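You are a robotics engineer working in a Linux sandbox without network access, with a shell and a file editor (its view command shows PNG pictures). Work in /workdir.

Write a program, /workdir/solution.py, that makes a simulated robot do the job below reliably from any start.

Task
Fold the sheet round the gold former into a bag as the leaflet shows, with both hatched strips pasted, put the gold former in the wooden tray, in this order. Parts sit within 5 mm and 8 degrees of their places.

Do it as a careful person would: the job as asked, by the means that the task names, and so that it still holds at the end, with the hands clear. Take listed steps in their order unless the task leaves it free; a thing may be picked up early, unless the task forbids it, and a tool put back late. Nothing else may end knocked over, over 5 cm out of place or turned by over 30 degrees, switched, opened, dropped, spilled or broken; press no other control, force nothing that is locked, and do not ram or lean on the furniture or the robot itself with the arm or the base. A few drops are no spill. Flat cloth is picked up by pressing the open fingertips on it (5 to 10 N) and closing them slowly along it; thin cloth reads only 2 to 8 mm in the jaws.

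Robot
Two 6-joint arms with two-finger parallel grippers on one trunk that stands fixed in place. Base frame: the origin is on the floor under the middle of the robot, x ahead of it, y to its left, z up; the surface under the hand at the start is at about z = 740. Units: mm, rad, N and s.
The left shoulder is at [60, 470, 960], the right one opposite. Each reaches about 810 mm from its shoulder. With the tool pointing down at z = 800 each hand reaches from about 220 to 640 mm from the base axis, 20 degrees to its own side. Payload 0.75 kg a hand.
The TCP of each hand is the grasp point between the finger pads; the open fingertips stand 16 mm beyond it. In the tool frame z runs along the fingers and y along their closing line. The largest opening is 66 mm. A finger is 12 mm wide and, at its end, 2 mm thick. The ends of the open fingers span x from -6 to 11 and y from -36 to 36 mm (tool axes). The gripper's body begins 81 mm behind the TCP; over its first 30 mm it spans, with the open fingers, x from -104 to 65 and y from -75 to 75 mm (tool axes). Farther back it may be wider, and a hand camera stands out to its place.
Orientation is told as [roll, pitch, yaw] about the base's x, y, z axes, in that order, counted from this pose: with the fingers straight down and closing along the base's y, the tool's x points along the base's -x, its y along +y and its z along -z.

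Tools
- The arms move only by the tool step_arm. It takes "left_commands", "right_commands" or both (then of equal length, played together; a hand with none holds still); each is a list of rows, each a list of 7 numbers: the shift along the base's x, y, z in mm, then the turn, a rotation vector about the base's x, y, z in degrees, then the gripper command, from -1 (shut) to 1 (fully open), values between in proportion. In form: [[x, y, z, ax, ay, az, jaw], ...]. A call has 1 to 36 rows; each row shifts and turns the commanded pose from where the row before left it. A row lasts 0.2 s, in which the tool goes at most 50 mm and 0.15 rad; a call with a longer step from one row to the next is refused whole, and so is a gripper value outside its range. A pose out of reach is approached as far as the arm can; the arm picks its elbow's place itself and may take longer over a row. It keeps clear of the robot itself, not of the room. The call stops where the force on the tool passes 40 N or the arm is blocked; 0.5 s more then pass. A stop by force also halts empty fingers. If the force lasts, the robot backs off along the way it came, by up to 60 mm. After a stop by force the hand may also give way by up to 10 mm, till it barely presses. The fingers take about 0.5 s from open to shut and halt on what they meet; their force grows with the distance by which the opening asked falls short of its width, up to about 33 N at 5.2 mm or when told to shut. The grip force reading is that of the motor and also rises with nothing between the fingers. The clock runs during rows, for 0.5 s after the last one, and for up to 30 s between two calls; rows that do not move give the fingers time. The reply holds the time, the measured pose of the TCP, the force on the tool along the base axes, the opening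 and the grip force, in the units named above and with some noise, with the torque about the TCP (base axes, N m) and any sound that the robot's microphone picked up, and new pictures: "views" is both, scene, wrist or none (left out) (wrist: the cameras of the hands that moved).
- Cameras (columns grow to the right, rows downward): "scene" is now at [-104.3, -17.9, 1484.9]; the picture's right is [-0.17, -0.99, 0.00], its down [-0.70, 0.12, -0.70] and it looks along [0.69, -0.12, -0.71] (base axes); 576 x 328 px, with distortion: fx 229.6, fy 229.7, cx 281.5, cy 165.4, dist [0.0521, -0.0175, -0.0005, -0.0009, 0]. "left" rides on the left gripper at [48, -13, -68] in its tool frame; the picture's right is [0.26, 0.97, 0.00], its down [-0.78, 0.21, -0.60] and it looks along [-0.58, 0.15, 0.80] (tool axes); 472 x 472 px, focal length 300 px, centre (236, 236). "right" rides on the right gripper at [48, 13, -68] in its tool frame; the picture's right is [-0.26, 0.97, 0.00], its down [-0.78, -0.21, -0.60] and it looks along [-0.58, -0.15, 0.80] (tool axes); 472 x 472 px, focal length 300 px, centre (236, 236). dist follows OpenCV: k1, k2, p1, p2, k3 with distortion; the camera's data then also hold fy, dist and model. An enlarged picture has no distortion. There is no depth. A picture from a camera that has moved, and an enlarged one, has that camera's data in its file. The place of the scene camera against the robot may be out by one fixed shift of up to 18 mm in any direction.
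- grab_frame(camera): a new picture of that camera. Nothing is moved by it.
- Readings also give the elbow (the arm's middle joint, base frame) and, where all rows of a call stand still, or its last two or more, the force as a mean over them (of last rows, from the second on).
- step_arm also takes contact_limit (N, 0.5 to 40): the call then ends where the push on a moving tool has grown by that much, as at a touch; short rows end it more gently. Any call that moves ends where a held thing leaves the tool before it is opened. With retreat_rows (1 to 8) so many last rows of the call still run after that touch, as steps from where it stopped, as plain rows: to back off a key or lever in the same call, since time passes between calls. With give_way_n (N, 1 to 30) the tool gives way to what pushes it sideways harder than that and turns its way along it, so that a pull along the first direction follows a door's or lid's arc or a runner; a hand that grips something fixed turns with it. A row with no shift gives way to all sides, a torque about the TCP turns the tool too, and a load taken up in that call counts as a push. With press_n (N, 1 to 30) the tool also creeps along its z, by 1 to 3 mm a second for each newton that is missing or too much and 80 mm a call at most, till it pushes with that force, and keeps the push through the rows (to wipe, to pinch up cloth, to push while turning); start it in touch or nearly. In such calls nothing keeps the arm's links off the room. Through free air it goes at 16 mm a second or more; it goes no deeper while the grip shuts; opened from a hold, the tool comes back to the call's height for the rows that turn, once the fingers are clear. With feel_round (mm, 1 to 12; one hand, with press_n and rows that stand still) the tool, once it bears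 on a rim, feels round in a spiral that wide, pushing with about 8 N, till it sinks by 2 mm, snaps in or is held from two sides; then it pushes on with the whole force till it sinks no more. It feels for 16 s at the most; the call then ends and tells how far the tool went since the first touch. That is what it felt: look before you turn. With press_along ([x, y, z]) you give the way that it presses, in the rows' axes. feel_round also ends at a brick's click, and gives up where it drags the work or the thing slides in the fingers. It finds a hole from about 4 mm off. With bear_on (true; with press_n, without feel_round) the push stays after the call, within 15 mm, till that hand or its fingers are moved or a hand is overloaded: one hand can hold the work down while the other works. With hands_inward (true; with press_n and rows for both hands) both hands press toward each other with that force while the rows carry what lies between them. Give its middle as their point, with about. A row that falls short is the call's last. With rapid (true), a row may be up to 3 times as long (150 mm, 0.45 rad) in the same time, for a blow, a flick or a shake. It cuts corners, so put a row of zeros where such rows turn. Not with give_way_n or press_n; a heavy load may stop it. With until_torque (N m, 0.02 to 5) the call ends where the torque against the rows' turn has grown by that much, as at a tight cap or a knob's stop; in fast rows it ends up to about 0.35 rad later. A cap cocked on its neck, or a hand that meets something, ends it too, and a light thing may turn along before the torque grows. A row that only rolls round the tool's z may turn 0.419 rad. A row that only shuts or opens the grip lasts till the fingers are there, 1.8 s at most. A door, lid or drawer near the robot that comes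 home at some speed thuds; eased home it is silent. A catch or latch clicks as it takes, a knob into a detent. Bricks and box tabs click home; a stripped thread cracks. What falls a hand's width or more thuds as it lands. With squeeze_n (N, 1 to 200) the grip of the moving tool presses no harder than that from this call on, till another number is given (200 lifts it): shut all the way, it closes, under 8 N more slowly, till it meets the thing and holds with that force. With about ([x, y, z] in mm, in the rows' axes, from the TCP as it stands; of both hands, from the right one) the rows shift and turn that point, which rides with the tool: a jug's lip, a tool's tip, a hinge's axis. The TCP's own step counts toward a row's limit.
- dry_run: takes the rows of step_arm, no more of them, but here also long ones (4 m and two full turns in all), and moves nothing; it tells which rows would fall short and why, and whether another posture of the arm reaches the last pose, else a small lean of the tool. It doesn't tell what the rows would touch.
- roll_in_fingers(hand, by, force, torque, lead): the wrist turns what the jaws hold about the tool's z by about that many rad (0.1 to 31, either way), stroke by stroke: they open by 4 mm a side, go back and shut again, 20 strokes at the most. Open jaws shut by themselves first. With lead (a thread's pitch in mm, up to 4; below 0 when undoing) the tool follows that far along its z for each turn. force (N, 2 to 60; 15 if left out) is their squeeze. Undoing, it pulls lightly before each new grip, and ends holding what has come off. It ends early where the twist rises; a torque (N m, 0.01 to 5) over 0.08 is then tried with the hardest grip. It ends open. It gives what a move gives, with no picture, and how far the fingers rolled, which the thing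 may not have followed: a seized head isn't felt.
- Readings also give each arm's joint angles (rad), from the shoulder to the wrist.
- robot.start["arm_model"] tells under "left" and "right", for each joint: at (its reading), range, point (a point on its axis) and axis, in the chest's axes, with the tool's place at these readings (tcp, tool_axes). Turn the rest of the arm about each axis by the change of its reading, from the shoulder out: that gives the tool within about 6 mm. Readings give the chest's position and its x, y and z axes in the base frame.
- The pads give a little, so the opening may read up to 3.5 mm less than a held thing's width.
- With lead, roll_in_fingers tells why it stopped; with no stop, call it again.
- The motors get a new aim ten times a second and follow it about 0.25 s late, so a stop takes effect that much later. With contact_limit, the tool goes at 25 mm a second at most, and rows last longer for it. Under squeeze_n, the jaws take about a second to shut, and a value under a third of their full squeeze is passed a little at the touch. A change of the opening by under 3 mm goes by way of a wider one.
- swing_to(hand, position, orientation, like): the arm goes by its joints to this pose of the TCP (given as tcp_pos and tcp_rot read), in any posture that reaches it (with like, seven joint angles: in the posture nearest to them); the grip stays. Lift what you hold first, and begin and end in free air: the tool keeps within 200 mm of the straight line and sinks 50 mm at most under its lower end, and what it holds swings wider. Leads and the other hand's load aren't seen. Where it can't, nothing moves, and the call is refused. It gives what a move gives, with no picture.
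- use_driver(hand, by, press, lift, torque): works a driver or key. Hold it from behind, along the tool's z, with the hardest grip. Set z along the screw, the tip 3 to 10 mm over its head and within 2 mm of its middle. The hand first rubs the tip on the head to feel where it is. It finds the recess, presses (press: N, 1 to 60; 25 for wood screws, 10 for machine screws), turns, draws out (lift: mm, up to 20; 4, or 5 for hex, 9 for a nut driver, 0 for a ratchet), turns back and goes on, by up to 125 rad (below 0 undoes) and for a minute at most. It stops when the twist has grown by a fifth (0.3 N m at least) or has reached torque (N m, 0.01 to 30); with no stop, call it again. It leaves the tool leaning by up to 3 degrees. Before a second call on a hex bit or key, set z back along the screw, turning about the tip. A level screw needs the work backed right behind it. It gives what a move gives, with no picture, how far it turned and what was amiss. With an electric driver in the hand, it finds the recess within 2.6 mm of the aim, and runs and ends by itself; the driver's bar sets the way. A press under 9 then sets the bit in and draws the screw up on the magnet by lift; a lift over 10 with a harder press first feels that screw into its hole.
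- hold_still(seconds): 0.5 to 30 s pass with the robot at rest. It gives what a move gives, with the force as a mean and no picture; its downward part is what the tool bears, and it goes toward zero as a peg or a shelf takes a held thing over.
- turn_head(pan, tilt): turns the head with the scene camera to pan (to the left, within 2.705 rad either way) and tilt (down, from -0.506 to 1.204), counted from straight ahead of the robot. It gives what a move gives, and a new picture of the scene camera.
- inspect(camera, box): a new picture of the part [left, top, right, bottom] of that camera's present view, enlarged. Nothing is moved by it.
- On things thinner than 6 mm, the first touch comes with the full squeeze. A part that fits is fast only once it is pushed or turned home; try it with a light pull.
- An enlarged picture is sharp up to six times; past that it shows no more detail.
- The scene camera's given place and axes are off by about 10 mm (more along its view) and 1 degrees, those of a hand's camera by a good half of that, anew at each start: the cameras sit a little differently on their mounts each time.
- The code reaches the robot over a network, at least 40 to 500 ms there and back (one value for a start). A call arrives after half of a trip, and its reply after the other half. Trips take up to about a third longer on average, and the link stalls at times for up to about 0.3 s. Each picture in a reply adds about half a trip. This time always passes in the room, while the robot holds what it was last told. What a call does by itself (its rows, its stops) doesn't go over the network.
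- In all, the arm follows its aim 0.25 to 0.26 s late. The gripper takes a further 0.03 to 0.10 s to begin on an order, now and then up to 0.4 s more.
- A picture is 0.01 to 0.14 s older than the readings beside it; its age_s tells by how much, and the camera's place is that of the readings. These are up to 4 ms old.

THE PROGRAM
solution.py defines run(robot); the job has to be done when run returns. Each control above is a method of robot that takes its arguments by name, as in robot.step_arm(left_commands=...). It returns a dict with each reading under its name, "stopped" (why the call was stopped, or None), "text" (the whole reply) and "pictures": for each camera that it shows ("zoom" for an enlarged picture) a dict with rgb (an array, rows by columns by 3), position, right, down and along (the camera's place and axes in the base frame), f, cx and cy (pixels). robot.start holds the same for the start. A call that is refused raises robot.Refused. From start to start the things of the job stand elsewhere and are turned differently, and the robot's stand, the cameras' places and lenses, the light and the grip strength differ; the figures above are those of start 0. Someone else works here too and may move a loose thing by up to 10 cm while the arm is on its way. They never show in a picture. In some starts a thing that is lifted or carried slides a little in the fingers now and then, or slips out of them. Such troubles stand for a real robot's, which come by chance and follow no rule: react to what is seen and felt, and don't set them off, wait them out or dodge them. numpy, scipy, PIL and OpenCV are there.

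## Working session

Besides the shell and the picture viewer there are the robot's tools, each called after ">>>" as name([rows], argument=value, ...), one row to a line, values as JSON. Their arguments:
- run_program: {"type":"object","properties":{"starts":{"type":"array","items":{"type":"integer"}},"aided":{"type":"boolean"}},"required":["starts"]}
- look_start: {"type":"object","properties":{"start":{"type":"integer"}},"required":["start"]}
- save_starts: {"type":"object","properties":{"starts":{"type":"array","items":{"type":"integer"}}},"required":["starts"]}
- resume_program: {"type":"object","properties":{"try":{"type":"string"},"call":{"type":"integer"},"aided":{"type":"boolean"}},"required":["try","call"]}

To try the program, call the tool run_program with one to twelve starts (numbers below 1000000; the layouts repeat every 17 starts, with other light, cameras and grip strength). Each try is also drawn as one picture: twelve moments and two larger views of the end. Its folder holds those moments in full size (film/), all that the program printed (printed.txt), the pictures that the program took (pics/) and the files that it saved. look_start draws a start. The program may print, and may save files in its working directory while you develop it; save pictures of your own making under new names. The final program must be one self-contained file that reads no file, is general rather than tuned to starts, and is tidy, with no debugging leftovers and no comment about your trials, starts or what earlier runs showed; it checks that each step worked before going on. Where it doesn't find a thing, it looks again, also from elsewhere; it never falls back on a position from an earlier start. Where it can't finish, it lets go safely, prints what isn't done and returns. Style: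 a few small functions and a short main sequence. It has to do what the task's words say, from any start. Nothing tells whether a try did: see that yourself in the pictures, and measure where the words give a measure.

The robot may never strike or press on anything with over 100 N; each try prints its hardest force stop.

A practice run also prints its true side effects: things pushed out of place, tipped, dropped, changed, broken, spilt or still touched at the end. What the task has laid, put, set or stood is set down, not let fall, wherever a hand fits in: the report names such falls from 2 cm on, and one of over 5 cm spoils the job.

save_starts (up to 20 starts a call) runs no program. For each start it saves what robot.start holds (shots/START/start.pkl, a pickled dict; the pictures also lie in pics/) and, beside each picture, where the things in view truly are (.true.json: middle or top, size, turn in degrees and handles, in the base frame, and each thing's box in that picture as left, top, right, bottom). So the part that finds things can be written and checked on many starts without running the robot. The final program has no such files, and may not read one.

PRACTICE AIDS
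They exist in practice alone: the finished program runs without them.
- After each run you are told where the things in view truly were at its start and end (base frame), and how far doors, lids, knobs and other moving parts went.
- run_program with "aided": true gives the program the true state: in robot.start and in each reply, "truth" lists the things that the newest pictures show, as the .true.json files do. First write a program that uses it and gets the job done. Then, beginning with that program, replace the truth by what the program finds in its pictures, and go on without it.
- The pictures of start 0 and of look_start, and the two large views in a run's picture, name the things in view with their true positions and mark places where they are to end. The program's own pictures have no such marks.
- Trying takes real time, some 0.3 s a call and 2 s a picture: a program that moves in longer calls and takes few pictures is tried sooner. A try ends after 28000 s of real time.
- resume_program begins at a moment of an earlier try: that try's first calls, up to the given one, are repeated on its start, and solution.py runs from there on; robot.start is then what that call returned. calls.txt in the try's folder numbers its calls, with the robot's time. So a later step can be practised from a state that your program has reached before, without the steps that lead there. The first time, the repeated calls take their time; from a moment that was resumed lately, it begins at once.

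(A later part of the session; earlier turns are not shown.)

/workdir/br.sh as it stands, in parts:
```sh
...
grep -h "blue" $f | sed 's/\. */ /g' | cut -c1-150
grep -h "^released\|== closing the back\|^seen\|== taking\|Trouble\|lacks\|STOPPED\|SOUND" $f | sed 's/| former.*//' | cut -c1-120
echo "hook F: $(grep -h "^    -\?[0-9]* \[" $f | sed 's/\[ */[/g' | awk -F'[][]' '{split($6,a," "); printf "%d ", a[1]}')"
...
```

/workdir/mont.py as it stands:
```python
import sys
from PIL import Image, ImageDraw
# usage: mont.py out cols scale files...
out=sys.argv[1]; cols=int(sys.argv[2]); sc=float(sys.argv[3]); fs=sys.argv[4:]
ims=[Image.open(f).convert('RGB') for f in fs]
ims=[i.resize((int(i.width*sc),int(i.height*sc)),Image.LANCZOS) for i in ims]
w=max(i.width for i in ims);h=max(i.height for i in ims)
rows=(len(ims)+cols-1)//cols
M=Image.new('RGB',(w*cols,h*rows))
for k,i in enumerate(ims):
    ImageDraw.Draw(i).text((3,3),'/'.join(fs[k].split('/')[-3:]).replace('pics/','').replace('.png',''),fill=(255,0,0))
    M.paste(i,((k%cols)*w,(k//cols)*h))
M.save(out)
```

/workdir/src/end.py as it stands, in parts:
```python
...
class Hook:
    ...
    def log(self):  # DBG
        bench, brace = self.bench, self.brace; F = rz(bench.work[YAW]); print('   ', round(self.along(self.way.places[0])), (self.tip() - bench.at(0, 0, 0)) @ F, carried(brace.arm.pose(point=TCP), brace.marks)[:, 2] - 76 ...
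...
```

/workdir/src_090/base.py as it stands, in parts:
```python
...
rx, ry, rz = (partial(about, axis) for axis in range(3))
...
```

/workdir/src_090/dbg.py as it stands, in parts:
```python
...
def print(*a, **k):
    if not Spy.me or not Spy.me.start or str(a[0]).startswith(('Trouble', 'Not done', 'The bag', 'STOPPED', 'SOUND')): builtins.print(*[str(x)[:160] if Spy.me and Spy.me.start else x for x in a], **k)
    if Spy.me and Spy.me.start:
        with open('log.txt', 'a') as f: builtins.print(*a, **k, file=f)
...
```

>>> run_program(starts=[229,230,227,1045,1068], aided=true)

```text
start 229: the program ran to its end; ended at 758 s after 361 calls; force stops 0; side effects: none; picture: runs/095_start229/film.png
truly, at the start (base frame, mm): white scored sheet middle [408.0, 120.0, 740.0], turned 107.0 degrees; gold former middle [376.0, 110.0, 765.0], turned 107.0 degrees; tray top [405.0, -125.0, 745.0], turned -86.0 degrees; paste bottle middle [380.0, 430.0, 821.0], turned -90.0 degrees; white scored sheet right back flap middle [369.0, 243.0, 760.0], turned to 6.4 degrees (shut 90.0, open 0.0); white scored sheet right point flap middle [462.0, 270.0, 759.0], turned to -0.0 degrees (shut 90.0, open 0.0); white scored sheet right side flap middle [384.0, 191.0, 746.0], turned to 11.4 degrees (shut 90.0, open 0.0); white scored sheet right tuck flap middle [474.0, 219.0, 746.0], turned to -0.0 degrees (shut 90.0, open 0.0); white scored sheet bottom flap middle [506.0, 150.0, 748.0], turned to 19.9 degrees (shut 90.0, open 0.0); white scored sheet left side flap middle [429.0, 48.0, 745.0], turned to 11.4 degrees (shut 90.0, open 0.0); wooden tray middle [405.0, -125.0, 750.0], turned -86.0 degrees; white scored sheet left back flap middle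 [446.0, -3.0, 760.0], turned to 6.4 degrees (shut 90.0, open 0.0); white scored sheet left tuck flap middle [518.0, 76.0, 745.0], turned to -0.0 degrees (shut 90.0, open 0.0); leaflet middle [687.0, 233.0, 873.0], turned -95.0 degrees; white scored sheet left point flap middle [537.0, 28.0, 759.0], turned to -0.0 degrees (shut 90.0, open 0.0)
truly, at the end (base frame, mm): white scored sheet middle [324.0, 286.0, 740.0], turned -176.0 degrees; gold former middle [405.0, -127.0, 769.0], turned 94.0 degrees; paste bottle middle [380.0, 430.0, 821.0], turned -90.0 degrees; white scored sheet left point flap middle [340.0, 367.0, 775.0], turned to 90.1 degrees (shut 90.0, open 0.0); white scored sheet left tuck flap middle [355.0, 367.0, 765.0], turned to 89.3 degrees (shut 90.0, open 0.0); white scored sheet right point flap middle [298.0, 364.0, 777.0], turned to 90.1 degrees (shut 90.0, open 0.0); white scored sheet bottom flap middle [318.0, 367.0, 763.0], turned to 90.5 degrees (shut 90.0, open 0.0); white scored sheet left back flap middle [343.0, 286.0, 791.0], turned to 88.9 degrees (shut 90.0, open 0.0); white scored sheet right tuck flap middle [282.0, 362.0, 766.0], turned to 89.3 degrees (shut 90.0, open 0.0); white scored sheet right back flap middle [305.0, 284.0, 792.0], turned to 88.8 degrees (shut 90.0, open 0.0); white scored sheet left side flap middle [374.0, 288.0, 766.0], turned to 90.2 degrees (shut 90.0, open 0.0); white scored sheet right side flap middle [274.0, 281.0, 766.0], turned to 90.4 degrees (shut 90.0, open 0.0)
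truly, parts that move: white scored sheet right back flap turns from 90 (shut) to 0 (open) degrees: 6.4 at the start, 5.8 to 90.1 on the way, 88.8 at the end; white scored sheet right point flap turns from 90 (shut) to 0 (open) degrees: -0 at the start, -0 to 90.5 on the way, 90.1 at the end; white scored sheet right side flap turns from 90 (shut) to 0 (open) degrees: 11.4 at the start, 10.3 to 90.4 on the way, 90.4 at the end; white scored sheet right tuck flap turns from 90 (shut) to 0 (open) degrees: -0 at the start, -0 to 89.8 on the way, 89.3 at the end; white scored sheet bottom flap turns from 90 (shut) to 0 (open) degrees: 19.9 at the start, 16.4 to 90.5 on the way, 90.5 at the end; white scored sheet left side flap turns from 90 (shut) to 0 (open) degrees: 11.4 at the start, 11.4 to 91.5 on the way, 90.2 at the end; white scored sheet left back flap turns from 90 (shut) to 0 (open) degrees: 6.4 at the start, 6.4 to 89.4 on the way, 88.9 at the end; white scored sheet left tuck flap turns from 90 (shut) to 0 (open) degrees: -0 at the start, -0 to 89.9 on the way, 89.3 at the end
The bag is done

start 230: the program ran to its end; ended at 850 s after 356 calls; force stops 0; side effects: none; picture: runs/095_start230/film.png
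truly, at the start (base frame, mm): white scored sheet middle [359.0, 3.0, 740.0], turned 106.0 degrees; gold former middle [327.0, -6.0, 765.0], turned 106.0 degrees; tray top [470.0, -242.0, 745.0], turned -96.0 degrees; white scored sheet right back flap middle [323.0, 127.0, 760.0], turned to 6.4 degrees (shut 90.0, open 0.0); white scored sheet right side flap middle [337.0, 75.0, 746.0], turned to 11.4 degrees (shut 90.0, open 0.0); white scored sheet right point flap middle [417.0, 152.0, 759.0], turned to -0.0 degrees (shut 90.0, open 0.0); white scored sheet right tuck flap middle [427.0, 100.0, 746.0], turned to -0.0 degrees (shut 90.0, open 0.0); white scored sheet bottom flap middle [458.0, 31.0, 748.0], turned to 19.9 degrees (shut 90.0, open 0.0); white scored sheet left side flap middle [378.0, -69.0, 745.0], turned to 11.4 degrees (shut 90.0, open 0.0); white scored sheet left tuck flap middle [468.0, -44.0, 745.0], turned to -0.0 degrees (shut 90.0, open 0.0); white scored sheet left back flap middle [392.0, -120.0, 760.0], turned to 6.4 degrees (shut 90.0, open 0.0); paste bottle middle [380.0, 330.0, 821.0], turned -90.0 degrees; white scored sheet left point flap middle [485.0, -93.0, 759.0], turned to -0.0 degrees (shut 90.0, open 0.0); wooden tray middle [470.0, -242.0, 750.0], turned -96.0 degrees; leaflet middle [648.0, 83.0, 873.0], turned -95.0 degrees; finished printed bag middle [730.0, -430.0, 820.0], turned -107.0 degrees
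truly, at the end (base frame, mm): white scored sheet middle [336.0, 175.0, 740.0], turned -162.0 degrees; gold former middle [469.0, -243.0, 769.0], turned 84.0 degrees; paste bottle middle [379.0, 329.0, 821.0], turned -91.0 degrees; white scored sheet left point flap middle [331.0, 258.0, 774.0], turned to 89.5 degrees (shut 90.0, open 0.0); white scored sheet left tuck flap middle [345.0, 262.0, 765.0], turned to 89.0 degrees (shut 90.0, open 0.0); white scored sheet right point flap middle [291.0, 245.0, 776.0], turned to 89.5 degrees (shut 90.0, open 0.0); white scored sheet bottom flap middle [310.0, 252.0, 763.0], turned to 90.5 degrees (shut 90.0, open 0.0); white scored sheet right tuck flap middle [277.0, 239.0, 766.0], turned to 89.0 degrees (shut 90.0, open 0.0); white scored sheet left back flap middle [354.0, 180.0, 790.0], turned to 90.3 degrees (shut 90.0, open 0.0); wooden tray middle [470.0, -242.0, 750.0], turned -96.0 degrees; white scored sheet left side flap middle [383.0, 190.0, 766.0], turned to 90.5 degrees (shut 90.0, open 0.0); white scored sheet right back flap middle [318.0, 169.0, 791.0], turned to 89.8 degrees (shut 90.0, open 0.0); finished printed bag middle [730.0, -430.0, 820.0], turned -107.0 degrees
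truly, parts that move: white scored sheet right back flap turns from 90 (shut) to 0 (open) degrees: 6.4 at the start, 6 to 89.8 on the way, 89.8 at the end; white scored sheet right side flap turns from 90 (shut) to 0 (open) degrees: 11.4 at the start, 10.5 to 91.3 on the way, 91.1 at the end; white scored sheet right point flap turns from 90 (shut) to 0 (open) degrees: -0 at the start, -0 to 90.6 on the way, 89.5 at the end; white scored sheet right tuck flap turns from 90 (shut) to 0 (open) degrees: -0 at the start, -0 to 89.8 on the way, 89 at the end; white scored sheet bottom flap turns from 90 (shut) to 0 (open) degrees: 19.9 at the start, 16.5 to 90.5 on the way, 90.5 at the end; white scored sheet left side flap turns from 90 (shut) to 0 (open) degrees: 11.4 at the start, 11.4 to 90.5 on the way, 90.5 at the end; white scored sheet left tuck flap turns from 90 (shut) to 0 (open) degrees: -0 at the start, -0 to 89.9 on the way, 89 at the end; white scored sheet left back flap turns from 90 (shut) to 0 (open) degrees: 6.4 at the start, 6.4 to 90.5 on the way, 90.3 at the end
The bag is done

start 227: the program ran to its end; ended at 364 s after 165 calls; force stops 0; side effects: none; picture: runs/095_start227/film.png
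truly, at the start (base frame, mm): white scored sheet middle [387.0, 247.0, 740.0], turned -149.0 degrees; gold former middle [405.0, 219.0, 765.0], turned -149.0 degrees; tray top [366.0, -133.0, 745.0], turned -86.0 degrees; paste bottle middle [330.0, 480.0, 821.0], turned -90.0 degrees; white scored sheet left point flap middle [447.0, 394.0, 759.0], turned to -0.0 degrees (shut 90.0, open 0.0); wooden tray middle [366.0, -133.0, 750.0], turned -86.0 degrees; white scored sheet left tuck flap middle [404.0, 365.0, 745.0], turned to -0.0 degrees (shut 90.0, open 0.0); white scored sheet bottom flap middle [335.0, 335.0, 748.0], turned to 19.9 degrees (shut 90.0, open 0.0); white scored sheet left back flap middle [498.0, 312.0, 760.0], turned to 6.4 degrees (shut 90.0, open 0.0); white scored sheet left side flap middle [452.0, 284.0, 745.0], turned to 11.4 degrees (shut 90.0, open 0.0); white scored sheet right tuck flap middle [276.0, 288.0, 746.0], turned to -0.0 degrees (shut 90.0, open 0.0); white scored sheet right point flap middle [229.0, 264.0, 759.0], turned to -0.0 degrees (shut 90.0, open 0.0); white scored sheet right side flap middle [323.0, 208.0, 746.0], turned to 11.4 degrees (shut 90.0, open 0.0); white scored sheet right back flap middle [277.0, 180.0, 760.0], turned to 6.4 degrees (shut 90.0, open 0.0); leaflet middle [651.0, 198.0, 873.0], turned -89.0 degrees; finished printed bag middle [710.0, -130.0, 820.0], turned -98.0 degrees
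truly, at the end (base frame, mm): white scored sheet middle [419.0, 292.0, 740.0], turned -107.0 degrees; gold former middle [450.0, 291.0, 766.0], turned -102.0 degrees; tray top [366.0, -133.0, 745.0], turned -86.0 degrees; paste bottle middle [330.0, 480.0, 821.0], turned -90.0 degrees; white scored sheet left point flap middle [364.0, 440.0, 758.0], turned to 6.3 degrees (shut 90.0, open 0.0); white scored sheet left back flap middle [457.0, 415.0, 757.0], turned to 9.6 degrees (shut 90.0, open 0.0); white scored sheet left tuck flap middle [353.0, 390.0, 744.0], turned to -0.0 degrees (shut 90.0, open 0.0); white scored sheet left side flap middle [442.0, 363.0, 744.0], turned to 8.2 degrees (shut 90.0, open 0.0); white scored sheet bottom flap middle [321.0, 321.0, 748.0], turned to 19.6 degrees (shut 90.0, open 0.0); white scored sheet right tuck flap middle [309.0, 246.0, 746.0], turned to -0.0 degrees (shut 90.0, open 0.0); white scored sheet right side flap middle [399.0, 220.0, 746.0], turned to 12.1 degrees (shut 90.0, open 0.0); white scored sheet right point flap middle [291.0, 198.0, 760.0], turned to -0.0 degrees (shut 90.0, open 0.0); finished printed bag middle [680.0, -280.0, 820.0], turned -107.0 degrees
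truly, parts that move: white scored sheet left point flap turns from 90 (shut) to 0 (open) degrees: -0 at the start, -0 to 6.3 on the way, 6.3 at the end; white scored sheet left tuck flap turns from 90 (shut) to 0 (open) degrees: -0 at the start, -0 to -0 on the way, -0 at the end; white scored sheet bottom flap turns from 90 (shut) to 0 (open) degrees: 19.9 at the start, 19.6 to 19.9 on the way, 19.6 at the end; white scored sheet left back flap turns from 90 (shut) to 0 (open) degrees: 6.4 at the start, 6.4 to 9.6 on the way, 9.6 at the end; white scored sheet left side flap turns from 90 (shut) to 0 (open) degrees: 11.4 at the start, 8.2 to 11.4 on the way, 8.2 at the end; white scored sheet right tuck flap turns from 90 (shut) to 0 (open) degrees: -0 at the start, -0 to -0 on the way, -0 at the end; white scored sheet right point flap turns from 90 (shut) to 0 (open) degrees: -0 at the start, -0 to -0 on the way, -0 at the end; white scored sheet right side flap turns from 90 (shut) to 0 (open) degrees: 11.4 at the start, 11.4 to 12.1 on the way, 12.1 at the end
Trouble while pasting the side strip: a thing is not where it was expected
Trouble while pasting the side strip: the sheet is not to be seen
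Trouble while pasting the side strip: the sheet is not to be seen
Trouble while pasting the side strip: a thing is not where it was expected
Not done

start 1045: the program ran to its end; ended at 762 s after 376 calls; force stops 0; side effects: none; picture: runs/095_start1045/film.png
truly, at the start (base frame, mm): white scored sheet middle [408.0, 120.0, 740.0], turned 107.0 degrees; gold former middle [376.0, 110.0, 765.0], turned 107.0 degrees; tray top [405.0, -125.0, 745.0], turned -86.0 degrees; wooden tray middle [405.0, -125.0, 750.0], turned -86.0 degrees; white scored sheet right back flap middle [369.0, 243.0, 760.0], turned to 6.4 degrees (shut 90.0, open 0.0); white scored sheet right side flap middle [384.0, 191.0, 746.0], turned to 11.4 degrees (shut 90.0, open 0.0); white scored sheet left back flap middle [446.0, -3.0, 760.0], turned to 6.4 degrees (shut 90.0, open 0.0); white scored sheet left side flap middle [429.0, 48.0, 745.0], turned to 11.4 degrees (shut 90.0, open 0.0); white scored sheet right point flap middle [462.0, 270.0, 759.0], turned to -0.0 degrees (shut 90.0, open 0.0); white scored sheet right tuck flap middle [474.0, 219.0, 746.0], turned to -0.0 degrees (shut 90.0, open 0.0); paste bottle middle [380.0, 430.0, 821.0], turned -90.0 degrees; white scored sheet bottom flap middle [506.0, 150.0, 748.0], turned to 19.9 degrees (shut 90.0, open 0.0); white scored sheet left point flap middle [537.0, 28.0, 759.0], turned to -0.0 degrees (shut 90.0, open 0.0); white scored sheet left tuck flap middle [518.0, 76.0, 745.0], turned to -0.0 degrees (shut 90.0, open 0.0)
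truly, at the end (base frame, mm): white scored sheet middle [420.0, 274.0, 740.0], turned 165.0 degrees; gold former middle [406.0, -126.0, 769.0], turned 94.0 degrees; tray top [405.0, -125.0, 745.0], turned -86.0 degrees; paste bottle middle [381.0, 429.0, 821.0], turned -95.0 degrees; white scored sheet right point flap middle [421.0, 357.0, 776.0], turned to 90.0 degrees (shut 90.0, open 0.0); white scored sheet right tuck flap middle [406.0, 360.0, 766.0], turned to 89.2 degrees (shut 90.0, open 0.0); white scored sheet left point flap middle [461.0, 346.0, 775.0], turned to 89.9 degrees (shut 90.0, open 0.0); white scored sheet bottom flap middle [441.0, 353.0, 763.0], turned to 90.5 degrees (shut 90.0, open 0.0); white scored sheet right back flap middle [401.0, 278.0, 792.0], turned to 89.7 degrees (shut 90.0, open 0.0); white scored sheet left tuck flap middle [475.0, 341.0, 765.0], turned to 89.2 degrees (shut 90.0, open 0.0); white scored sheet left back flap middle [438.0, 268.0, 790.0], turned to 89.6 degrees (shut 90.0, open 0.0); white scored sheet right side flap middle [371.0, 286.0, 766.0], turned to 90.9 degrees (shut 90.0, open 0.0); white scored sheet left side flap middle [467.0, 260.0, 766.0], turned to 90.8 degrees (shut 90.0, open 0.0)
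truly, parts that move: white scored sheet right back flap turns from 90 (shut) to 0 (open) degrees: 6.4 at the start, 5.5 to 89.9 on the way, 89.7 at the end; white scored sheet right side flap turns from 90 (shut) to 0 (open) degrees: 11.4 at the start, 10.5 to 91.3 on the way, 90.9 at the end; white scored sheet left back flap turns from 90 (shut) to 0 (open) degrees: 6.4 at the start, 6.4 to 90.1 on the way, 89.6 at the end; white scored sheet left side flap turns from 90 (shut) to 0 (open) degrees: 11.4 at the start, 11.4 to 90.9 on the way, 90.8 at the end; white scored sheet right point flap turns from 90 (shut) to 0 (open) degrees: -0 at the start, -0 to 90.5 on the way, 90 at the end; white scored sheet right tuck flap turns from 90 (shut) to 0 (open) degrees: -0 at the start, -0 to 89.8 on the way, 89.2 at the end; white scored sheet bottom flap turns from 90 (shut) to 0 (open) degrees: 19.9 at the start, 16.5 to 90.5 on the way, 90.5 at the end; white scored sheet left point flap turns from 90 (shut) to 0 (open) degrees: -0 at the start, -0 to 90.5 on the way, 89.9 at the end
The bag is done

start 1068: the program ran to its end; ended at 728 s after 360 calls; force stops 0; side effects: none; picture: runs/095_start1068/film.png
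truly, at the start (base frame, mm): white scored sheet middle [437.0, 225.0, 740.0], turned 77.0 degrees; gold former middle [404.0, 233.0, 765.0], turned 77.0 degrees; tray top [435.0, -137.0, 745.0], turned -74.0 degrees; paste bottle middle [380.0, 480.0, 821.0], turned -90.0 degrees; white scored sheet right back flap middle [464.0, 352.0, 760.0], turned to 6.4 degrees (shut 90.0, open 0.0); white scored sheet right side flap middle [452.0, 299.0, 746.0], turned to 11.4 degrees (shut 90.0, open 0.0); white scored sheet left side flap middle [420.0, 153.0, 745.0], turned to 11.4 degrees (shut 90.0, open 0.0); white scored sheet left back flap middle [409.0, 101.0, 760.0], turned to 6.4 degrees (shut 90.0, open 0.0); white scored sheet right point flap middle [558.0, 329.0, 759.0], turned to -0.0 degrees (shut 90.0, open 0.0); white scored sheet right tuck flap middle [544.0, 279.0, 746.0], turned to -0.0 degrees (shut 90.0, open 0.0); white scored sheet bottom flap middle [537.0, 203.0, 748.0], turned to 19.9 degrees (shut 90.0, open 0.0); white scored sheet left tuck flap middle [511.0, 133.0, 745.0], turned to -0.0 degrees (shut 90.0, open 0.0); wooden tray middle [435.0, -137.0, 750.0], turned -74.0 degrees; white scored sheet left point flap middle [504.0, 82.0, 759.0], turned to -0.0 degrees (shut 90.0, open 0.0); leaflet middle [702.0, 257.0, 873.0], turned -77.0 degrees
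truly, at the end (base frame, mm): white scored sheet middle [409.0, 259.0, 740.0], turned 168.0 degrees; gold former middle [439.0, -137.0, 769.0], turned 107.0 degrees; tray top [435.0, -137.0, 745.0], turned -74.0 degrees; paste bottle middle [380.0, 481.0, 821.0], turned -90.0 degrees; white scored sheet right point flap middle [404.0, 342.0, 776.0], turned to 89.6 degrees (shut 90.0, open 0.0); white scored sheet left point flap middle [446.0, 333.0, 775.0], turned to 89.5 degrees (shut 90.0, open 0.0); white scored sheet right tuck flap middle [390.0, 344.0, 766.0], turned to 89.0 degrees (shut 90.0, open 0.0); white scored sheet bottom flap middle [426.0, 339.0, 763.0], turned to 90.5 degrees (shut 90.0, open 0.0); white scored sheet left tuck flap middle [461.0, 329.0, 765.0], turned to 89.0 degrees (shut 90.0, open 0.0); white scored sheet right back flap middle [390.0, 262.0, 792.0], turned to 90.4 degrees (shut 90.0, open 0.0); white scored sheet left back flap middle [427.0, 254.0, 790.0], turned to 89.2 degrees (shut 90.0, open 0.0); white scored sheet right side flap middle [360.0, 268.0, 766.0], turned to 90.1 degrees (shut 90.0, open 0.0); white scored sheet left side flap middle [458.0, 248.0, 766.0], turned to 91.0 degrees (shut 90.0, open 0.0)
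truly, parts that move: white scored sheet right back flap turns from 90 (shut) to 0 (open) degrees: 6.4 at the start, 5.7 to 91.2 on the way, 90.4 at the end; white scored sheet right side flap turns from 90 (shut) to 0 (open) degrees: 11.4 at the start, 10.5 to 91 on the way, 90.1 at the end; white scored sheet left side flap turns from 90 (shut) to 0 (open) degrees: 11.4 at the start, 11.4 to 91.7 on the way, 91 at the end; white scored sheet left back flap turns from 90 (shut) to 0 (open) degrees: 6.4 at the start, 6.4 to 90.1 on the way, 89.2 at the end; white scored sheet right point flap turns from 90 (shut) to 0 (open) degrees: -0 at the start, -0 to 90.6 on the way, 89.6 at the end; white scored sheet right tuck flap turns from 90 (shut) to 0 (open) degrees: -0 at the start, -0 to 89.8 on the way, 89 at the end; white scored sheet bottom flap turns from 90 (shut) to 0 (open) degrees: 19.9 at the start, 16.4 to 90.5 on the way, 90.5 at the end; white scored sheet left tuck flap turns from 90 (shut) to 0 (open) degrees: -0 at the start, -0 to 89.5 on the way, 89 at the end
The bag is done
```

```bash
cd /workdir; grep -v '^  File\|^    \(fit\|raise\|self\|bench\|prepare\|arrange\|shove\|~\|\^\)\|^$' runs/095_start227/log.txt | cut -c1-200 | head -70; ls runs/095_start227/*.jpg | xargs -n1 basename | tr '\n' ' '; cat src/push.py
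```

```text
   search holder 0.87 [317.1 494.5   0. ] fit 0.63 60 [319.9 499.    0. ]
   search tray 0.94 [ 362.8 -115.2    5. ] fit 0.99 113 [ 364.  -113.4    5.3]
== look_round t=5 11 6 11 6 0 0 0 0 20 | sheet [387. 247.   0.] -59 t0 | former [371.3 219.    0. ] -59 t0   (8)
   search sheet 0.88 [379.2 262.5 -55. ] fit 0.65 233 [380.4 267.1 -58.4]
0.88 [ 3.6 12.3  9.2] 0.77 [3.5 2.8 6.2] 0.9 [-1.6  1.1 -1.9] 0.82 [ 3.9 -2.   2.8] 0.73 [-2.3 -0.5  1.2] 0.81 [2.1 1.1 0.9] 0.69 [ 0.3 -0.7 -0.6] 0.63 [-0.1  0.1  3.7] 0.71 [-0.6 -0.4  0.1] fingers 0
   confirm 0.66 247 [-0.1 -0.  -0. ]
   search sheet 0.92 [386.  252.5 -55. ] fit 0.67 240 [386.1 254.6 -58.5]
0.67 [-6.  16.  -0.9] 0.77 [ -6.6   7.  -12.4] 0.75 [-1.5  4.4  1.3] 0.69 [0.9 2.9 5. ] 0.67 [0.3 5.1 4.9] 0.81 [-0.2  2.7 -0.5] 0.71 [0.6 0.7 2.1] fingers 0.86
   confirm 0.67 249 [-0.   2.2 -0.1]
== gauging arms and cameras t=128 11 6 11 6 0 0 0 0 20 | sheet [0.9 3.5 0. ] -0 t0 | former [0.5 4.4 0. ] -0 t0   (35)
   search holder 0.91 [322.6 477.3   0. ] fit 0.65 62 [324.7 480.4   0. ]
   search tray 0.97 [ 364.7 -133.7    5. ] fit 0.98 116 [ 365.4 -133.     4.6]
   search sheet 0.92 [383.8 245.7 -60. ] fit 0.66 238 [383.5 248.2 -58.9]
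   stations 20.0 14 96 [-13.4]
   plan 2 [397.2 167.2  -4.9] [2.4 4.  2.  9. ]
   confirm 0.69 249 [0.1 0.1 0. ]
   pushed by left to [407.5 286.7  -4.9]
   tray amiss 4.808617041738796e-05
   search sheet 0.87 [420.2 299.3 -10. ] fit 0.29 117 [414.5 297.8 -14. ]
   search sheet 0.85 [418.4 297.7 -10. ] fit 0.3 118 [414.4 297.8 -14.1]
   search sheet 0.88 [417.9 298.  -10. ] fit 0.31 121 [414.4 297.8 -14. ]
   search sheet 0.4 [374.7 306.1 -25. ] fit 0.14 56 [376.5 307.5 -13. ]
 fit 0.22 47 [375.6 304.2 -17.6]
   search sheet 0.42 [400.1 321.4   5. ] fit 0.1 38 [410.4 311.8   2.7]
 fit 0.14 19 [410.6 316.5   3.3]
   search sheet 0.0 [0. 0. 0.]   search sheet 0.92 [430.7 295.1 160. ] fit 0.32 107 [429.9 296.3 168.5]
 fit 0.4 16 [426.9 296.4 166.4]
   stations 20.0 13.5 99 [-12.3]
   plan 2 [410.1 172.3 172.4] [0. 4. 2. 1.]
   confirm 0.37 90 [3.3 0.2 1.2]
Trouble while pasting the side strip: a thing is not where it was expected
    else: prepare(b)
          ~~~~~~~^^^
<run_path>.Trouble: a thing is not where it was expected
TROUBLE t=207 8 10 12 6 0 0 6 0 20 | sheet [6.6 6.2 0. ] -3 t0 | former [-57.5  -0.1   1. ] 2 t1   (75)
   search holder 0.87 [321.6 478.5   0. ] fit 0.59 52 [324.8 480.2   0. ]
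   search tray 0.97 [ 364.7 -134.     5. ] fit 0.98 115 [ 365.4 -133.     4.6]
   search sheet 0.87 [419.9 299.3 -10. ] fit 0.3 115 [414.7 298.1 -13.8]
   search sheet 0.85 [418.5 297.7 -10. ] fit 0.32 121 [415.  298.9 -13.2]
   search sheet 0.88 [417.5 297.6 -10. ] fit 0.34 129 [415.  299.5 -12.7]
   search sheet 0.41 [376. 307. -20.] fit 0.15 59 [377.2 307.2 -12.8]
 fit 0.19 43 [371.4 306.  -17. ]
   search sheet 0.4 [398.2 322.1  10. ] fit 0.11 42 [407.5 322.    9.9]
 fit 0.1 14 [401.8 322.9  11.2]
   search sheet 0.0 [0. 0. 0.]   search sheet 0.92 [428.1 295.7 160. ] fit 0.33 110 [429.9 296.3 168.2]
 fit 0.3 14 [427.  295.6 162.7]
Trouble while pasting the side strip: the sheet is not to be seen
Traceback (most recent call last):
<run_path>.Trouble: the sheet is not to be seen
TROUBLE t=257 8 10 12 6 0 0 6 0 20 | sheet [6.6 6.2 0. ] -3 t0 | former [-57.5  -0.1   1. ] 2 t1   (104)
   search holder 0.85 [321.3 478.    0. ] fit 0.61 54 [324.8 480.2   0. ]
   search tray 0.98 [ 365.  -134.3    5. ] fit 0.98 116 [ 365.4 -133.     4.6]
   search sheet 0.88 [419.3 299.  -10. ] fit 0.3 118 [414.5 297.9 -13.9]
   search sheet 0.84 [418.4 297.6 -10. ] fit 0.3 120 [414.4 297.9 -13.9]
   search sheet 0.88 [418.  297.8 -10. ] fit 0.32 121 [414.8 298.7 -13.3]
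   search sheet 0.4 [374.9 306.9 -20. ] fit 0.16 61 [376.6 307.4 -12.8]
 fit 0.25 53 [377.9 303.9 -16.4]
   search sheet 0.39 [397.3 322.1  10. ] fit 0.09 34 [404.6 319.   10.5]
 fit 0.12 16 [400.8 322.8  11.5]
   search sheet 0.0 [0. 0. 0.]   search sheet 0.93 [429.9 295.5 160. ] fit 0.32 107 [430.  296.5 168.2]
 fit 0.32 15 [428.  295.7 158.5]
Trouble while pasting the side strip: the sheet is not to be seen
Traceback (most recent call last):
<run_path>.Trouble: the sheet is not to be seen
TROUBLE t=300 8 10 12 6 0 0 6 0 20 | sheet [6.6 6.2 0. ] -3 t0 | former [-57.5  -0.1   1. ] 2 t1   (132)
   search holder 0.85 [321.3 478.2   0. ] fit 0.6 53 [324.8 480.2   0. ]
v005_holder.jpg v007_tray.jpg v008_Tlook_round.jpg v011_sheet.jpg v025_sheet.jpg v035_Tgauging.jpg v040_holder.jpg v042_tray.jpg v044_sheet.jpg v053_sheet.jpg v055_sheet.jpg v057_sheet.jpg v061_sheet.jpg v065_sheet.jpg v072_sheet.jpg v074_moved.jpg v075_TTROUBLE.jpg v080_holder.jpg v082_tray.jpg v084_sheet.jpg v086_sheet.jpg v088_sheet.jpg v092_sheet.jpg v096_sheet.jpg v103_sheet.jpg v104_TTROUBLE.jpg v108_holder.jpg v110_tray.jpg v112_sheet.jpg v114_sheet.jpg v116_sheet.jpg v120_sheet.jpg v124_sheet.jpg v131_sheet.jpg v132_TTROUBLE.jpg v136_holder.jpg v138_tray.jpg v140_sheet.jpg v142_sheet.jpg v144_sheet.jpg v148_sheet.jpg v152_sheet.jpg v159_sheet.jpg v161_moved.jpg v162_TTROUBLE.jpg 

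# ---------------------------------------------------------------- shifting the work to where the hands can get at it

class Push:
    """Fingertips bear on a point of the former and drive it, with its sheet, straight on or round a pivot."""
    SHARES = np.linspace(0, 1, 13)
    FARTHEST, WIDEST = 120, np.radians(72)

    def __init__(self, contact, heading, pivot=None):
        self.ahead, self.pivot, self.strokes = rz(np.radians(heading))[:, 0], pivot, []
        self.sense = 0 if pivot is None else np.sign((contact[0] - pivot) * heading)
        for tilt in (25, 0):
            for aside in (0, 90, -90, 180) if self.sense else (0, 180):
                overhang = 0.4 - np.tan(np.radians(tilt)) * np.cos(np.radians(aside))
                touch = contact - self.ahead * (5 + 17 * max(overhang, 0))
                places = [touch - 10 * self.ahead + 55 * Z, touch - 10 * self.ahead, touch]
                self.strokes.append(Stroke(places, heading + aside, tilt, 0, 0 if self.sense else OPEN, (3, 0, 16)))

    def stations(self, start, shares=SHARES):
        turn = self.sense * self.WIDEST * shares
        if self.sense:
            local = np.c_[self.pivot * (1 - np.cos(turn)), -self.pivot * np.sin(turn), turn]
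        else:
            local = np.outer(self.FARTHEST * shares, self.ahead)
        return carried((start, rz(start[..., YAW])), local)


def side_pushes(handle_pivot):
    return [Push((u, v * sign, z), 90 * sign, pivot) for sign in (1, -1)
            for u, v, z, pivot in ((8, -49.5, 32, None), (133, -14, 22, handle_pivot), (-64, -49.5, 32, 110))]


TUBE_PUSHES = [Push((92.7, 0, 32), 180)] + side_pushes(-88)
SHEET_PUSHES = [Push((92.7, 0, 32), 180)] + side_pushes(-50) + [Push((-77.3, 0, 32), 0)]
YAW_WEIGHT = np.array([1, 1, 130])


def footprint(state):
    """Points along the edges of the work, in its own axes."""
    corners = WORK.corners(np.r_[0, 0, 0, state[3:]]) - TABLE * Z
    panels = corners[16:56].reshape(-1, 4, 3)
    edges = [panels + (np.roll(panels, 1, 1) - panels) * k / 3 for k in range(3)]
    return np.unique(np.vstack([corners[8:16], np.reshape(edges, (-1, 3))]).round(), axis=0)


def least_room(needs, stations):
    """The least of the rooms that several needs have at each station."""
    room = np.full(len(stations), 20.0)
    for need in needs:
        hopeful = room > -8
        if hopeful.any():
            room[hopeful] = np.minimum(room[hopeful], need(stations[hopeful]))
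    return room


def outcomes(bench, pushes, starts):
    """All that one push can do from these stations: rows of station, cost, and numbers of start, push and share."""
    shape, rows = footprint(bench.work), []
    for k, push in enumerate(pushes):
        stations = push.stations(starts)
        gap = np.minimum.accumulate(bench.room.clearance(shape, stations[:, 1:]), 1)
        ways = [stroke.riding(stations) for stroke in push.strokes]
        room = np.max([bench.room.rate(arm, way, 1) for arm in bench.arms for way in ways], 0)[:, 3:]
        i, j = np.nonzero((gap > -6) & (room > 4))
        cost = 4 * np.maximum(6 - gap[i, j], 0) + 2 * np.maximum(12 - room[i, j], 0)
        rows.append(np.c_[stations[i, j + 1], cost, i, np.full(len(i), k), j + 1])
    return np.vstack(rows)


def first_push(bench, pushes, goals, needs, enough):
    """Beam search for a short row of pushes that ends at a good station; gives the first one and its share, if any."""
    tree = cKDTree(np.vstack([goals + [0, 0, 2 * np.pi * k] for k in (-1, 0, 1)]) * YAW_WEIGHT)
    beam = np.r_[bench.work[:2], wrap(bench.work[YAW]), np.zeros(4)][None]
    for depth in range(9):
        found = outcomes(bench, pushes, beam[:, :3])
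        if not len(found):
            break
        if depth:
            parents = beam[found[:, 4].astype(int)]
            found[:, 3], found[:, 5:] = found[:, 3] + parents[:, 3], parents[:, 5:]
        distance = tree.query(found[:, :3] * YAW_WEIGHT)[0]
        near = found[distance < 20]
        room = least_room(needs, near[:, :3])
        if (room >= enough).any():
            best = near[np.where(room >= enough, room - 0.2 * near[:, 3] - 0.05 * near[:, 6], -np.inf).argmax()]
            print('   plan', depth + 1, best[:3] * [1, 1, 57.3], best[3:])  # DBG
            return pushes[int(best[5])], int(best[6])
        found = found[np.argsort(distance + found[:, 3])]
        beam = found[np.sort(np.unique(np.round(found[:, :3] * YAW_WEIGHT / 35), axis=0, return_index=True)[1])[:30]]
    return None


def shove(bench, push, count):
    stations = push.stations(bench.work[:3])[:count + 1]
    ways = [stroke.riding(stations) for stroke in push.strokes]
    arm = max(bench.arms, key=lambda a: bench.choose(a, ways)[0])
    way = ways[bench.approach(arm, ways)]
    bench.confirm(WORK, bench.work)
    bench.follow(arm, way[1:2])
    bench.follow(arm, way[2:], free=False)
    bench.work[:3] = stations[-1]
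    bench.lift(arm, *-8 * push.ahead)
    bench.park(arm)
    print('   pushed by', arm.side, 'to', stations[-1] * [1, 1, 57.3])  # DBG


def arrange(bench, pushes, needs, yaws):
    """Pushes the work about until it lies at one of these yaws (degrees) with room for what is to be done next."""
    grid = np.array(np.meshgrid(np.arange(330, 521, 13), np.arange(-80, 281, 13), np.radians(yaws))).reshape(3, -1).T
    room = least_room(needs, grid)
    enough = min(14, room.max() - 3)
    for _ in range(16):
        print('   stations', room.max(), enough, (room >= enough).sum(), least_room(needs, bench.work[None, :3]))  # DBG
        if least_room(needs, bench.work[None, :3])[0] >= max(min(enough - 1, 10), -5):
            return
        plan = first_push(bench, pushes, grid[room >= enough], needs, max(enough, -4))
        enough -= 0.5 if plan else 4
        if plan:
            shove(bench, *plan)
            bench.confirm_tray()
            bench.find_work()
    raise Trouble('the work cannot be pushed to where the hands can get at it')
```

```bash
cd /workdir && ls runs/095_start227/film; sed -n 45,56p runs/095_start227/calls.txt | paste - - - -; python mont.py m.png 2 1 runs/095_start227/v044_sheet.jpg runs/095_start227/v053_sheet.jpg runs/095_start227/v075_TTROUBLE.jpg runs/095_start227/v072_sheet.jpg; grep -h '== lay_out_sheet' runs/0[6-9]*/log.txt | sed 's/.*t=[0-9]*//' | cut -c1-100
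```

```text
00_0s.png
01_26s.png
02_48s.png
03_74s.png
04_98s.png
05_128s.png
06_163s.png
07_195s.png
08_229s.png
09_273s.png
10_322s.png
11_364s.png
45 144.6 s step_arm	46 144.8 s inspect	47 147.8 s step_arm	48 154.8 s step_arm
49 156.6 s step_arm	50 162.0 s step_arm	51 162.3 s inspect	52 162.7 s inspect
53 163.3 s inspect	54 163.8 s inspect	55 164.3 s inspect	56 164.8 s inspect
 12 6 12 6 0 0 0 0 20 | sheet [-0.8 -0.9  0. ] -0 t0 | former [-1.1 -0.8  0. ] -0 t0   (58)
 12 6 12 6 0 0 0 0 20 | sheet [-6.8 -5.   0. ] -1 t0 | former [-6.3 -5.4  0. ] -1 t0   (66)
 12 6 12 6 0 0 0 0 20 | sheet [0.6 2.8 0. ] 1 t0 | former [0.9 2.9 0. ] 1 t0   (85)
 12 6 12 6 0 0 0 0 20 | sheet [2.7 1.  0. ] 1 t0 | former [2.3 1.1 0. ] 1 t0   (66)
 12 6 12 6 0 0 0 0 20 | sheet [ 0.8 -1.2  0. ] -1 t0 | former [ 1.4 -2.   0. ] -1 t0   (65)
 12 6 12 6 0 0 0 0 20 | sheet [-10.    2.3   0. ] -1 t0 | former [-10.5   2.6   0. ] -1 t0   (65)
 12 6 12 6 0 0 0 0 20 | sheet [1.5 0.1 0. ] -0 t0 | former [ 1.2 -0.3  0. ] -0 t0   (54)
 12 6 11 5 0 0 0 0 20 | sheet [1.9 0.3 0. ] -0 t0 | former [1.6 0.  0. ] -0 t0   (95)
 12 6 12 6 0 0 0 0 20 | sheet [4.7 1.1 0. ] -0 t0 | former [4.5 0.  0. ] 1 t0   (65)
 12 6 12 6 0 0 0 0 20 | sheet [ 5.9 -2.   0. ] -0 t0 | former [ 5.3 -1.3  0. ] -0 t0   (56)
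 12 6 12 6 0 0 0 0 20 | sheet [-2.3  3.6  0. ] 0 t0 | former [-2.4  2.4  0. ] -1 t0   (57)
 12 6 12 6 0 0 0 0 20 | sheet [-2.8  0.8  0. ] 0 t0 | former [-2.3  0.5  0. ] 0 t0   (53)
 12 6 13 6 0 0 0 0 20 | sheet [-1.8 -1.   0. ] -0 t0 | former [-1.3 -1.3  0. ] -1 t0   (67)
 12 6 12 6 0 0 0 0 20 | sheet [ 2.2 -5.7  0. ] 1 t0 | former [ 2.5 -5.2  0. ] 0 t0   (67)
 12 6 12 6 0 0 0 0 20 | sheet [2.2 3.7 0. ] -0 t0 | former [2.6 3.6 0. ] -0 t0   (56)
 12 6 12 6 0 0 0 0 20 | sheet [ 5.8 -1.1  0. ] -0 t0 | former [ 6.6 -0.6  0. ] -0 t0   (66)
 12 6 12 6 0 0 0 0 20 | sheet [-1.  -0.6  0. ] -1 t0 | former [-1.3 -0.1  0. ] 0 t0   (57)
 12 6 12 6 0 0 0 0 20 | sheet [3.9 0.4 0. ] -0 t0 | former [4.4 0.1 0. ] -0 t0   (65)
 12 6 12 6 0 0 0 0 20 | sheet [-1.9  1.1  0. ] -0 t0 | former [-2.9 -1.   0. ] -0 t0   (54)
 12 6 12 6 0 0 0 0 20 | sheet [-6.7 -5.1  0. ] -0 t0 | former [-7.3 -5.2  0. ] -0 t0   (65)
 12 6 12 6 0 0 0 0 20 | sheet [2.5 0.9 0. ] 0 t0 | former [2.  1.8 0. ] 0 t0   (66)
 11 6 11 6 0 0 0 0 20 | sheet [0.2 0.  0. ] -0 t0 | former [-0.4 -1.   0. ] -0 t0   (49)
 14 7 12 6 0 0 0 0 20 | sheet [ 1.9 -0.1  0. ] -1 t0 | former [ 2.4 -0.5  0. ] 0 t0   (71)
 12 6 12 6 0 0 0 0 20 | sheet [3.5 1.5 0. ] -0 t0 | former [4.3 0.2 0. ] -0 t0   (67)
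 12 6 12 6 0 0 0 0 20 | sheet [-2.3  2.6  0. ] -1 t0 | former [-1.7  2.   0. ] -1 t0   (65)
 12 6 12 6 0 0 0 0 20 | sheet [-1.5  1.2  0. ] -1 t0 | former [-1.9  1.1  0. ] -1 t0   (64)
 12 6 13 6 0 0 0 0 20 | sheet [-0.7  0.2  0. ] 1 t0 | former [-0.2  0.4  0. ] -0 t0   (68)
 12 6 12 6 0 0 0 0 20 | sheet [-5.8 -5.1  0. ] -0 t0 | former [-5.8 -4.7  0. ] -0 t0   (56)
 12 6 12 6 0 0 0 0 20 | sheet [-9.5  1.7  0. ] -0 t0 | former [-9.   1.9  0. ] -0 t0   (66)
 12 6 12 6 0 0 0 0 20 | sheet [ 3.1 -5.   0. ] 0 t0 | former [ 2.5 -5.4  0. ] 0 t0   (66)
 11 6 12 6 0 0 0 0 20 | sheet [ 2.3 -3.5  0. ] 1 t0 | former [ 2.7 -2.8  0. ] -0 t0   (92)
 12 6 12 6 0 0 0 0 20 | sheet [2.  3.6 0. ] 0 t0 | former [2.  3.7 0. ] 0 t0   (55)
 12 6 12 6 0 0 0 0 20 | sheet [ 6.3 -0.4  0. ] 0 t0 | former [ 5.8 -0.4  0. ] -1 t0   (66)
 12 6 12 6 0 0 0 0 20 | sheet [1.  2.2 0. ] 0 t0 | former [0.3 2.1 0. ] 0 t0   (84)
 12 6 12 6 0 0 0 0 20 | sheet [ 5.7 -0.9  0. ] 0 t0 | former [ 6.  -2.6  0. ] -1 t0   (56)
 12 6 12 6 0 0 0 0 20 | sheet [-1.3  2.9  0. ] -1 t0 | former [-1.6  2.7  0. ] -1 t0   (66)
 12 6 12 6 0 0 0 0 20 | sheet [3.2 4.7 0. ] 0 t0 | former [2.3 4.5 0. ] 0 t0   (55)
 12 6 12 6 0 0 0 0 20 | sheet [-1.2  3.5  0. ] 0 t0 | former [-1.6  2.6  0. ] -1 t0   (67)
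 12 6 12 6 0 0 0 0 20 | sheet [-2.6  1.4  0. ] -1 t0 | former [-3.   1.5  0. ] -1 t0   (62)
```

View /workdir/m.png

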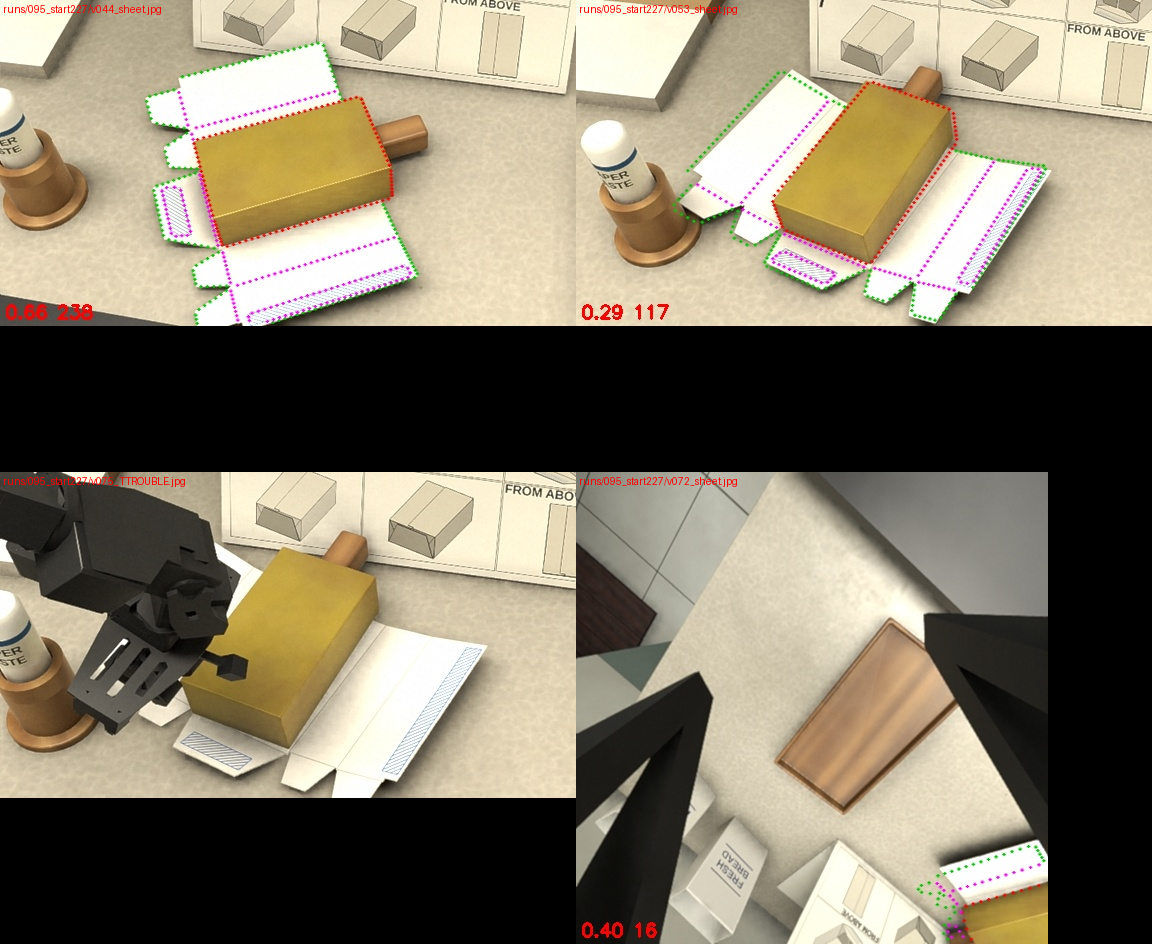

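```bash
cd /workdir && cat src/room.py | sed -n '/^class Room/,$p'; cat > t8.py <<'E'
from lib import *
import re
num=lambda s:np.array([float(x) for x in re.findall(r'-?\d+\.?\d*',s)])
rows={}
for f in sorted(glob.glob('runs/0[6-9]*/log.txt')):
    tube=False; last=None; pend=None; plan=None
    for l in open(f):
        if l.startswith('== closing the back'): tube=True
        if 'search sheet' in l and ' fit ' in l:
            p=num(l.split(' fit ')[1]); 
            if pend is not None and last is not None:
                e=p[2:]-pend; e[2]=(e[2]+180)%360-180; R=rz(np.radians(pend[2]))
                rows.setdefault((tube,int(plan[2])),[]).append((int(plan[3]),*(np.r_[e[:2],0]@R)[:2].round(),round(e[2],1),f[5:-8].replace('_start','/'))); pend=None
            last=p[2:]
        if l.startswith('   plan'): plan=num(l)[-4:]
        if 'pushed by' in l: pend=num(l)
for k in sorted(rows):
    a=np.array([r[:4] for r in rows[k]]); n=a[:,:1]; s=(a[:,1:]*n).sum(0)/(n*n).sum()
    print(k,len(a),'per share',s.round(2).tolist(),'resid',(a[:,1:]-n*s).std(0).round(1))
    if not k[0] and k[1] in (2,3,5,6): print('    ',' '.join(f'{r[0]}:({r[1]:.0f},{r[2]:.0f},{r[3]:.0f})' for r in sorted(rows[k])))
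E
python t8.py
```

```text
class Room:
    """What stands round the work: holder with bottle, tray, the leaflet and other things at the back."""

    def __init__(self):
        self.holder = self.tray = np.array([-500.0, 0, 0])  # out of the way until they have been seen
        self.seat = self.holder  # where the left hand has found the bottle in the holder
        self.back = 540.0

    def gaps(self, points, floor=5):
        """Distance of each point from the nearest of these things, with the tray filled up to floor."""
        x, y, z = np.moveaxis(points - TABLE * Z, -1, 0)
        across = np.hypot(x - self.holder[0], y - self.holder[1])
        local = np.abs((points[..., :2] - self.tray[:2]) @ rz(self.tray[2])[:2, :2])
        rim = outside(local[..., 0] - 142, local[..., 1] - 72)
        return np.min([outside(across - 40, z - 7), outside(across - 29, z - 74), outside(across - 22, z - 144),
                       outside(np.abs(rim) - 3, z - 20), outside(rim, z - floor),
                       outside(self.back + 0.3 * z - x, -60 - y, z - 280), outside(self.back + 130 - x, z - 180),
                       outside(x - DECK_FRONT, z + TABLE - DECK_TOP)], axis=0)

    def hand_gap(self, arm, q, jaw):
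        """Distance of a hand from these things and from the robot's deck, and of its body from the table."""
        shape = hand_points(jaw)
        points, read = carried(arm.pose(q, TCP), shape), carried(forward(arm.side, q), shape)
        deck = outside(read[..., 0] - DECK_FRONT, read[..., 2] - DECK_TOP)
        table = np.where(shape[:, 2] < -50, points[..., 2] - TABLE, np.inf)
        return np.min([self.gaps(points), deck, table], axis=(0, -1))

    def rate(self, arm, way, bend):
        """How comfortably (mm of room, the joints' leeway counted alike) an arm gets as far as each pose of a way."""
        q = arm.solve(way.places, way.turns, way.point, bend)
        smooth = np.logical_and.accumulate((np.abs(np.diff(q, axis=-2, prepend=q[..., :1, :])) < 1.6).all(-1), -1)
        room, q = np.full(smooth.shape, -99.0), q[smooth]
        room[smooth] = np.minimum(100 * leeway(q), self.hand_gap(arm, q, way.jaw))
        return np.minimum.accumulate(room, -1)

    def best(self, arm, strokes, stations):
        """The room that an arm has for the best of several strokes, at each of an array of stations of the work."""
        return np.max([self.rate(arm, s.at(stations), bend)[..., -1] for s in strokes for bend in (1, -1)], 0)

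    def inset(self, point, stations):
        """How far a point of the work lies behind the table's front edge."""
        return carried(frame(stations), np.array([point]))[..., 0, X] - self.holder[X] + HOLDER_INSET

    def clearance(self, shape, stations):
        gaps = self.gaps(carried(frame(stations), shape), floor=20)
        return np.minimum(gaps.min(-1), self.inset((15, 0, 0), stations) - 35)


def raised(arm, q, height):
    """The posture q with its wrist lifted to a height, and drawn in where it would be out of reach."""
    wrist = links(arm.side, q)[1] - SHOULDER[arm.side]
    wrist[2] = max(wrist[2], height - SHOULDER[arm.side][2])
    far = np.linalg.norm(wrist[:2])
    wrist[:2] *= np.clip(far, 240, np.sqrt(560 ** 2 - wrist[2] ** 2)) / far
    return np.r_[inverse(arm.side, SHOULDER[arm.side] + wrist - HAND * Z, DOWN)[:3], q[3:]]
(False, 0) 4 per share [0.27, -0.04, 0.06] resid [2.4 1.4 0.5]
(False, 1) 3 per share [-0.1, -0.28, 0.32] resid [4.1 1.5 3.4]
(False, 2) 8 per share [0.71, 1.69, -1.04] resid [0.6 2.  1.1]
     2:(1,2,-1) 2:(2,5,0) 3:(1,4,-3) 3:(2,8,-2) 5:(4,9,-7) 5:(4,10,-6) 5:(4,11,-6) 9:(6,12,-9)
(False, 3) 11 per share [0.35, -0.53, -0.04] resid [2.2 1.5 0.7]
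     1:(0,-2,1) 2:(0,-2,0) 2:(2,-2,0) 4:(0,-2,-1) 4:(0,-1,-1) 5:(6,-6,0) 5:(6,-5,0) 6:(0,-3,0) 6:(1,-2,-0) 8:(1,-3,-1) 8:(3,-3,-1)
(False, 4) 10 per share [0.19, 0.22, 0.05] resid [2.  1.5 0.4]
(False, 5) 23 per share [0.63, -0.82, 0.6] resid [5.1 9.7 3.5]
     1:(0,-1,2) 1:(0,-1,2) 1:(0,1,1) 1:(1,-2,1) 2:(1,-6,1) 2:(1,1,2) 2:(1,2,2) 4:(-4,20,-6) 4:(-4,23,-6) 4:(2,-5,2) 4:(2,-5,3) 4:(2,-4,2) 4:(2,-4,3) 4:(3,-9,4) 4:(3,-9,4) 4:(3,-5,3) 5:(3,-7,4) 5:(5,-11,5) 6:(-10,15,-4) 6:(7,-12,7) 7:(-7,4,-1) 10:(15,-20,10) 10:(17,-19,10)
(False, 6) 8 per share [0.51, 0.19, 0.22] resid [0.7 1.3 0.8]
     2:(1,0,-0) 2:(1,0,-0) 3:(1,0,-0) 3:(1,2,0) 3:(1,3,0) 3:(1,3,0) 8:(3,1,3) 11:(7,1,2)
(False, 7) 4 per share [-0.33, 0.37, 0.12] resid [0.8 0.9 0.9]
(True, 1) 8 per share [0.1, 0.11, -0.04] resid [0.8 0.8 0.5]
(True, 2) 19 per share [0.02, -0.15, 0.05] resid [1.2 1.6 0.9]
(True, 3) 23 per share [0.21, 0.12, -0.1] resid [1.3 1.3 0.6]
(True, 4) 1 per share [0.0, 3.0, 0.1] resid [0. 0. 0.]
(True, 5) 28 per share [0.16, 0.18, 0.02] resid [1.1 1.3 0.5]
(True, 6) 17 per share [0.13, 0.32, -0.01] resid [2.  2.2 0.9]
```

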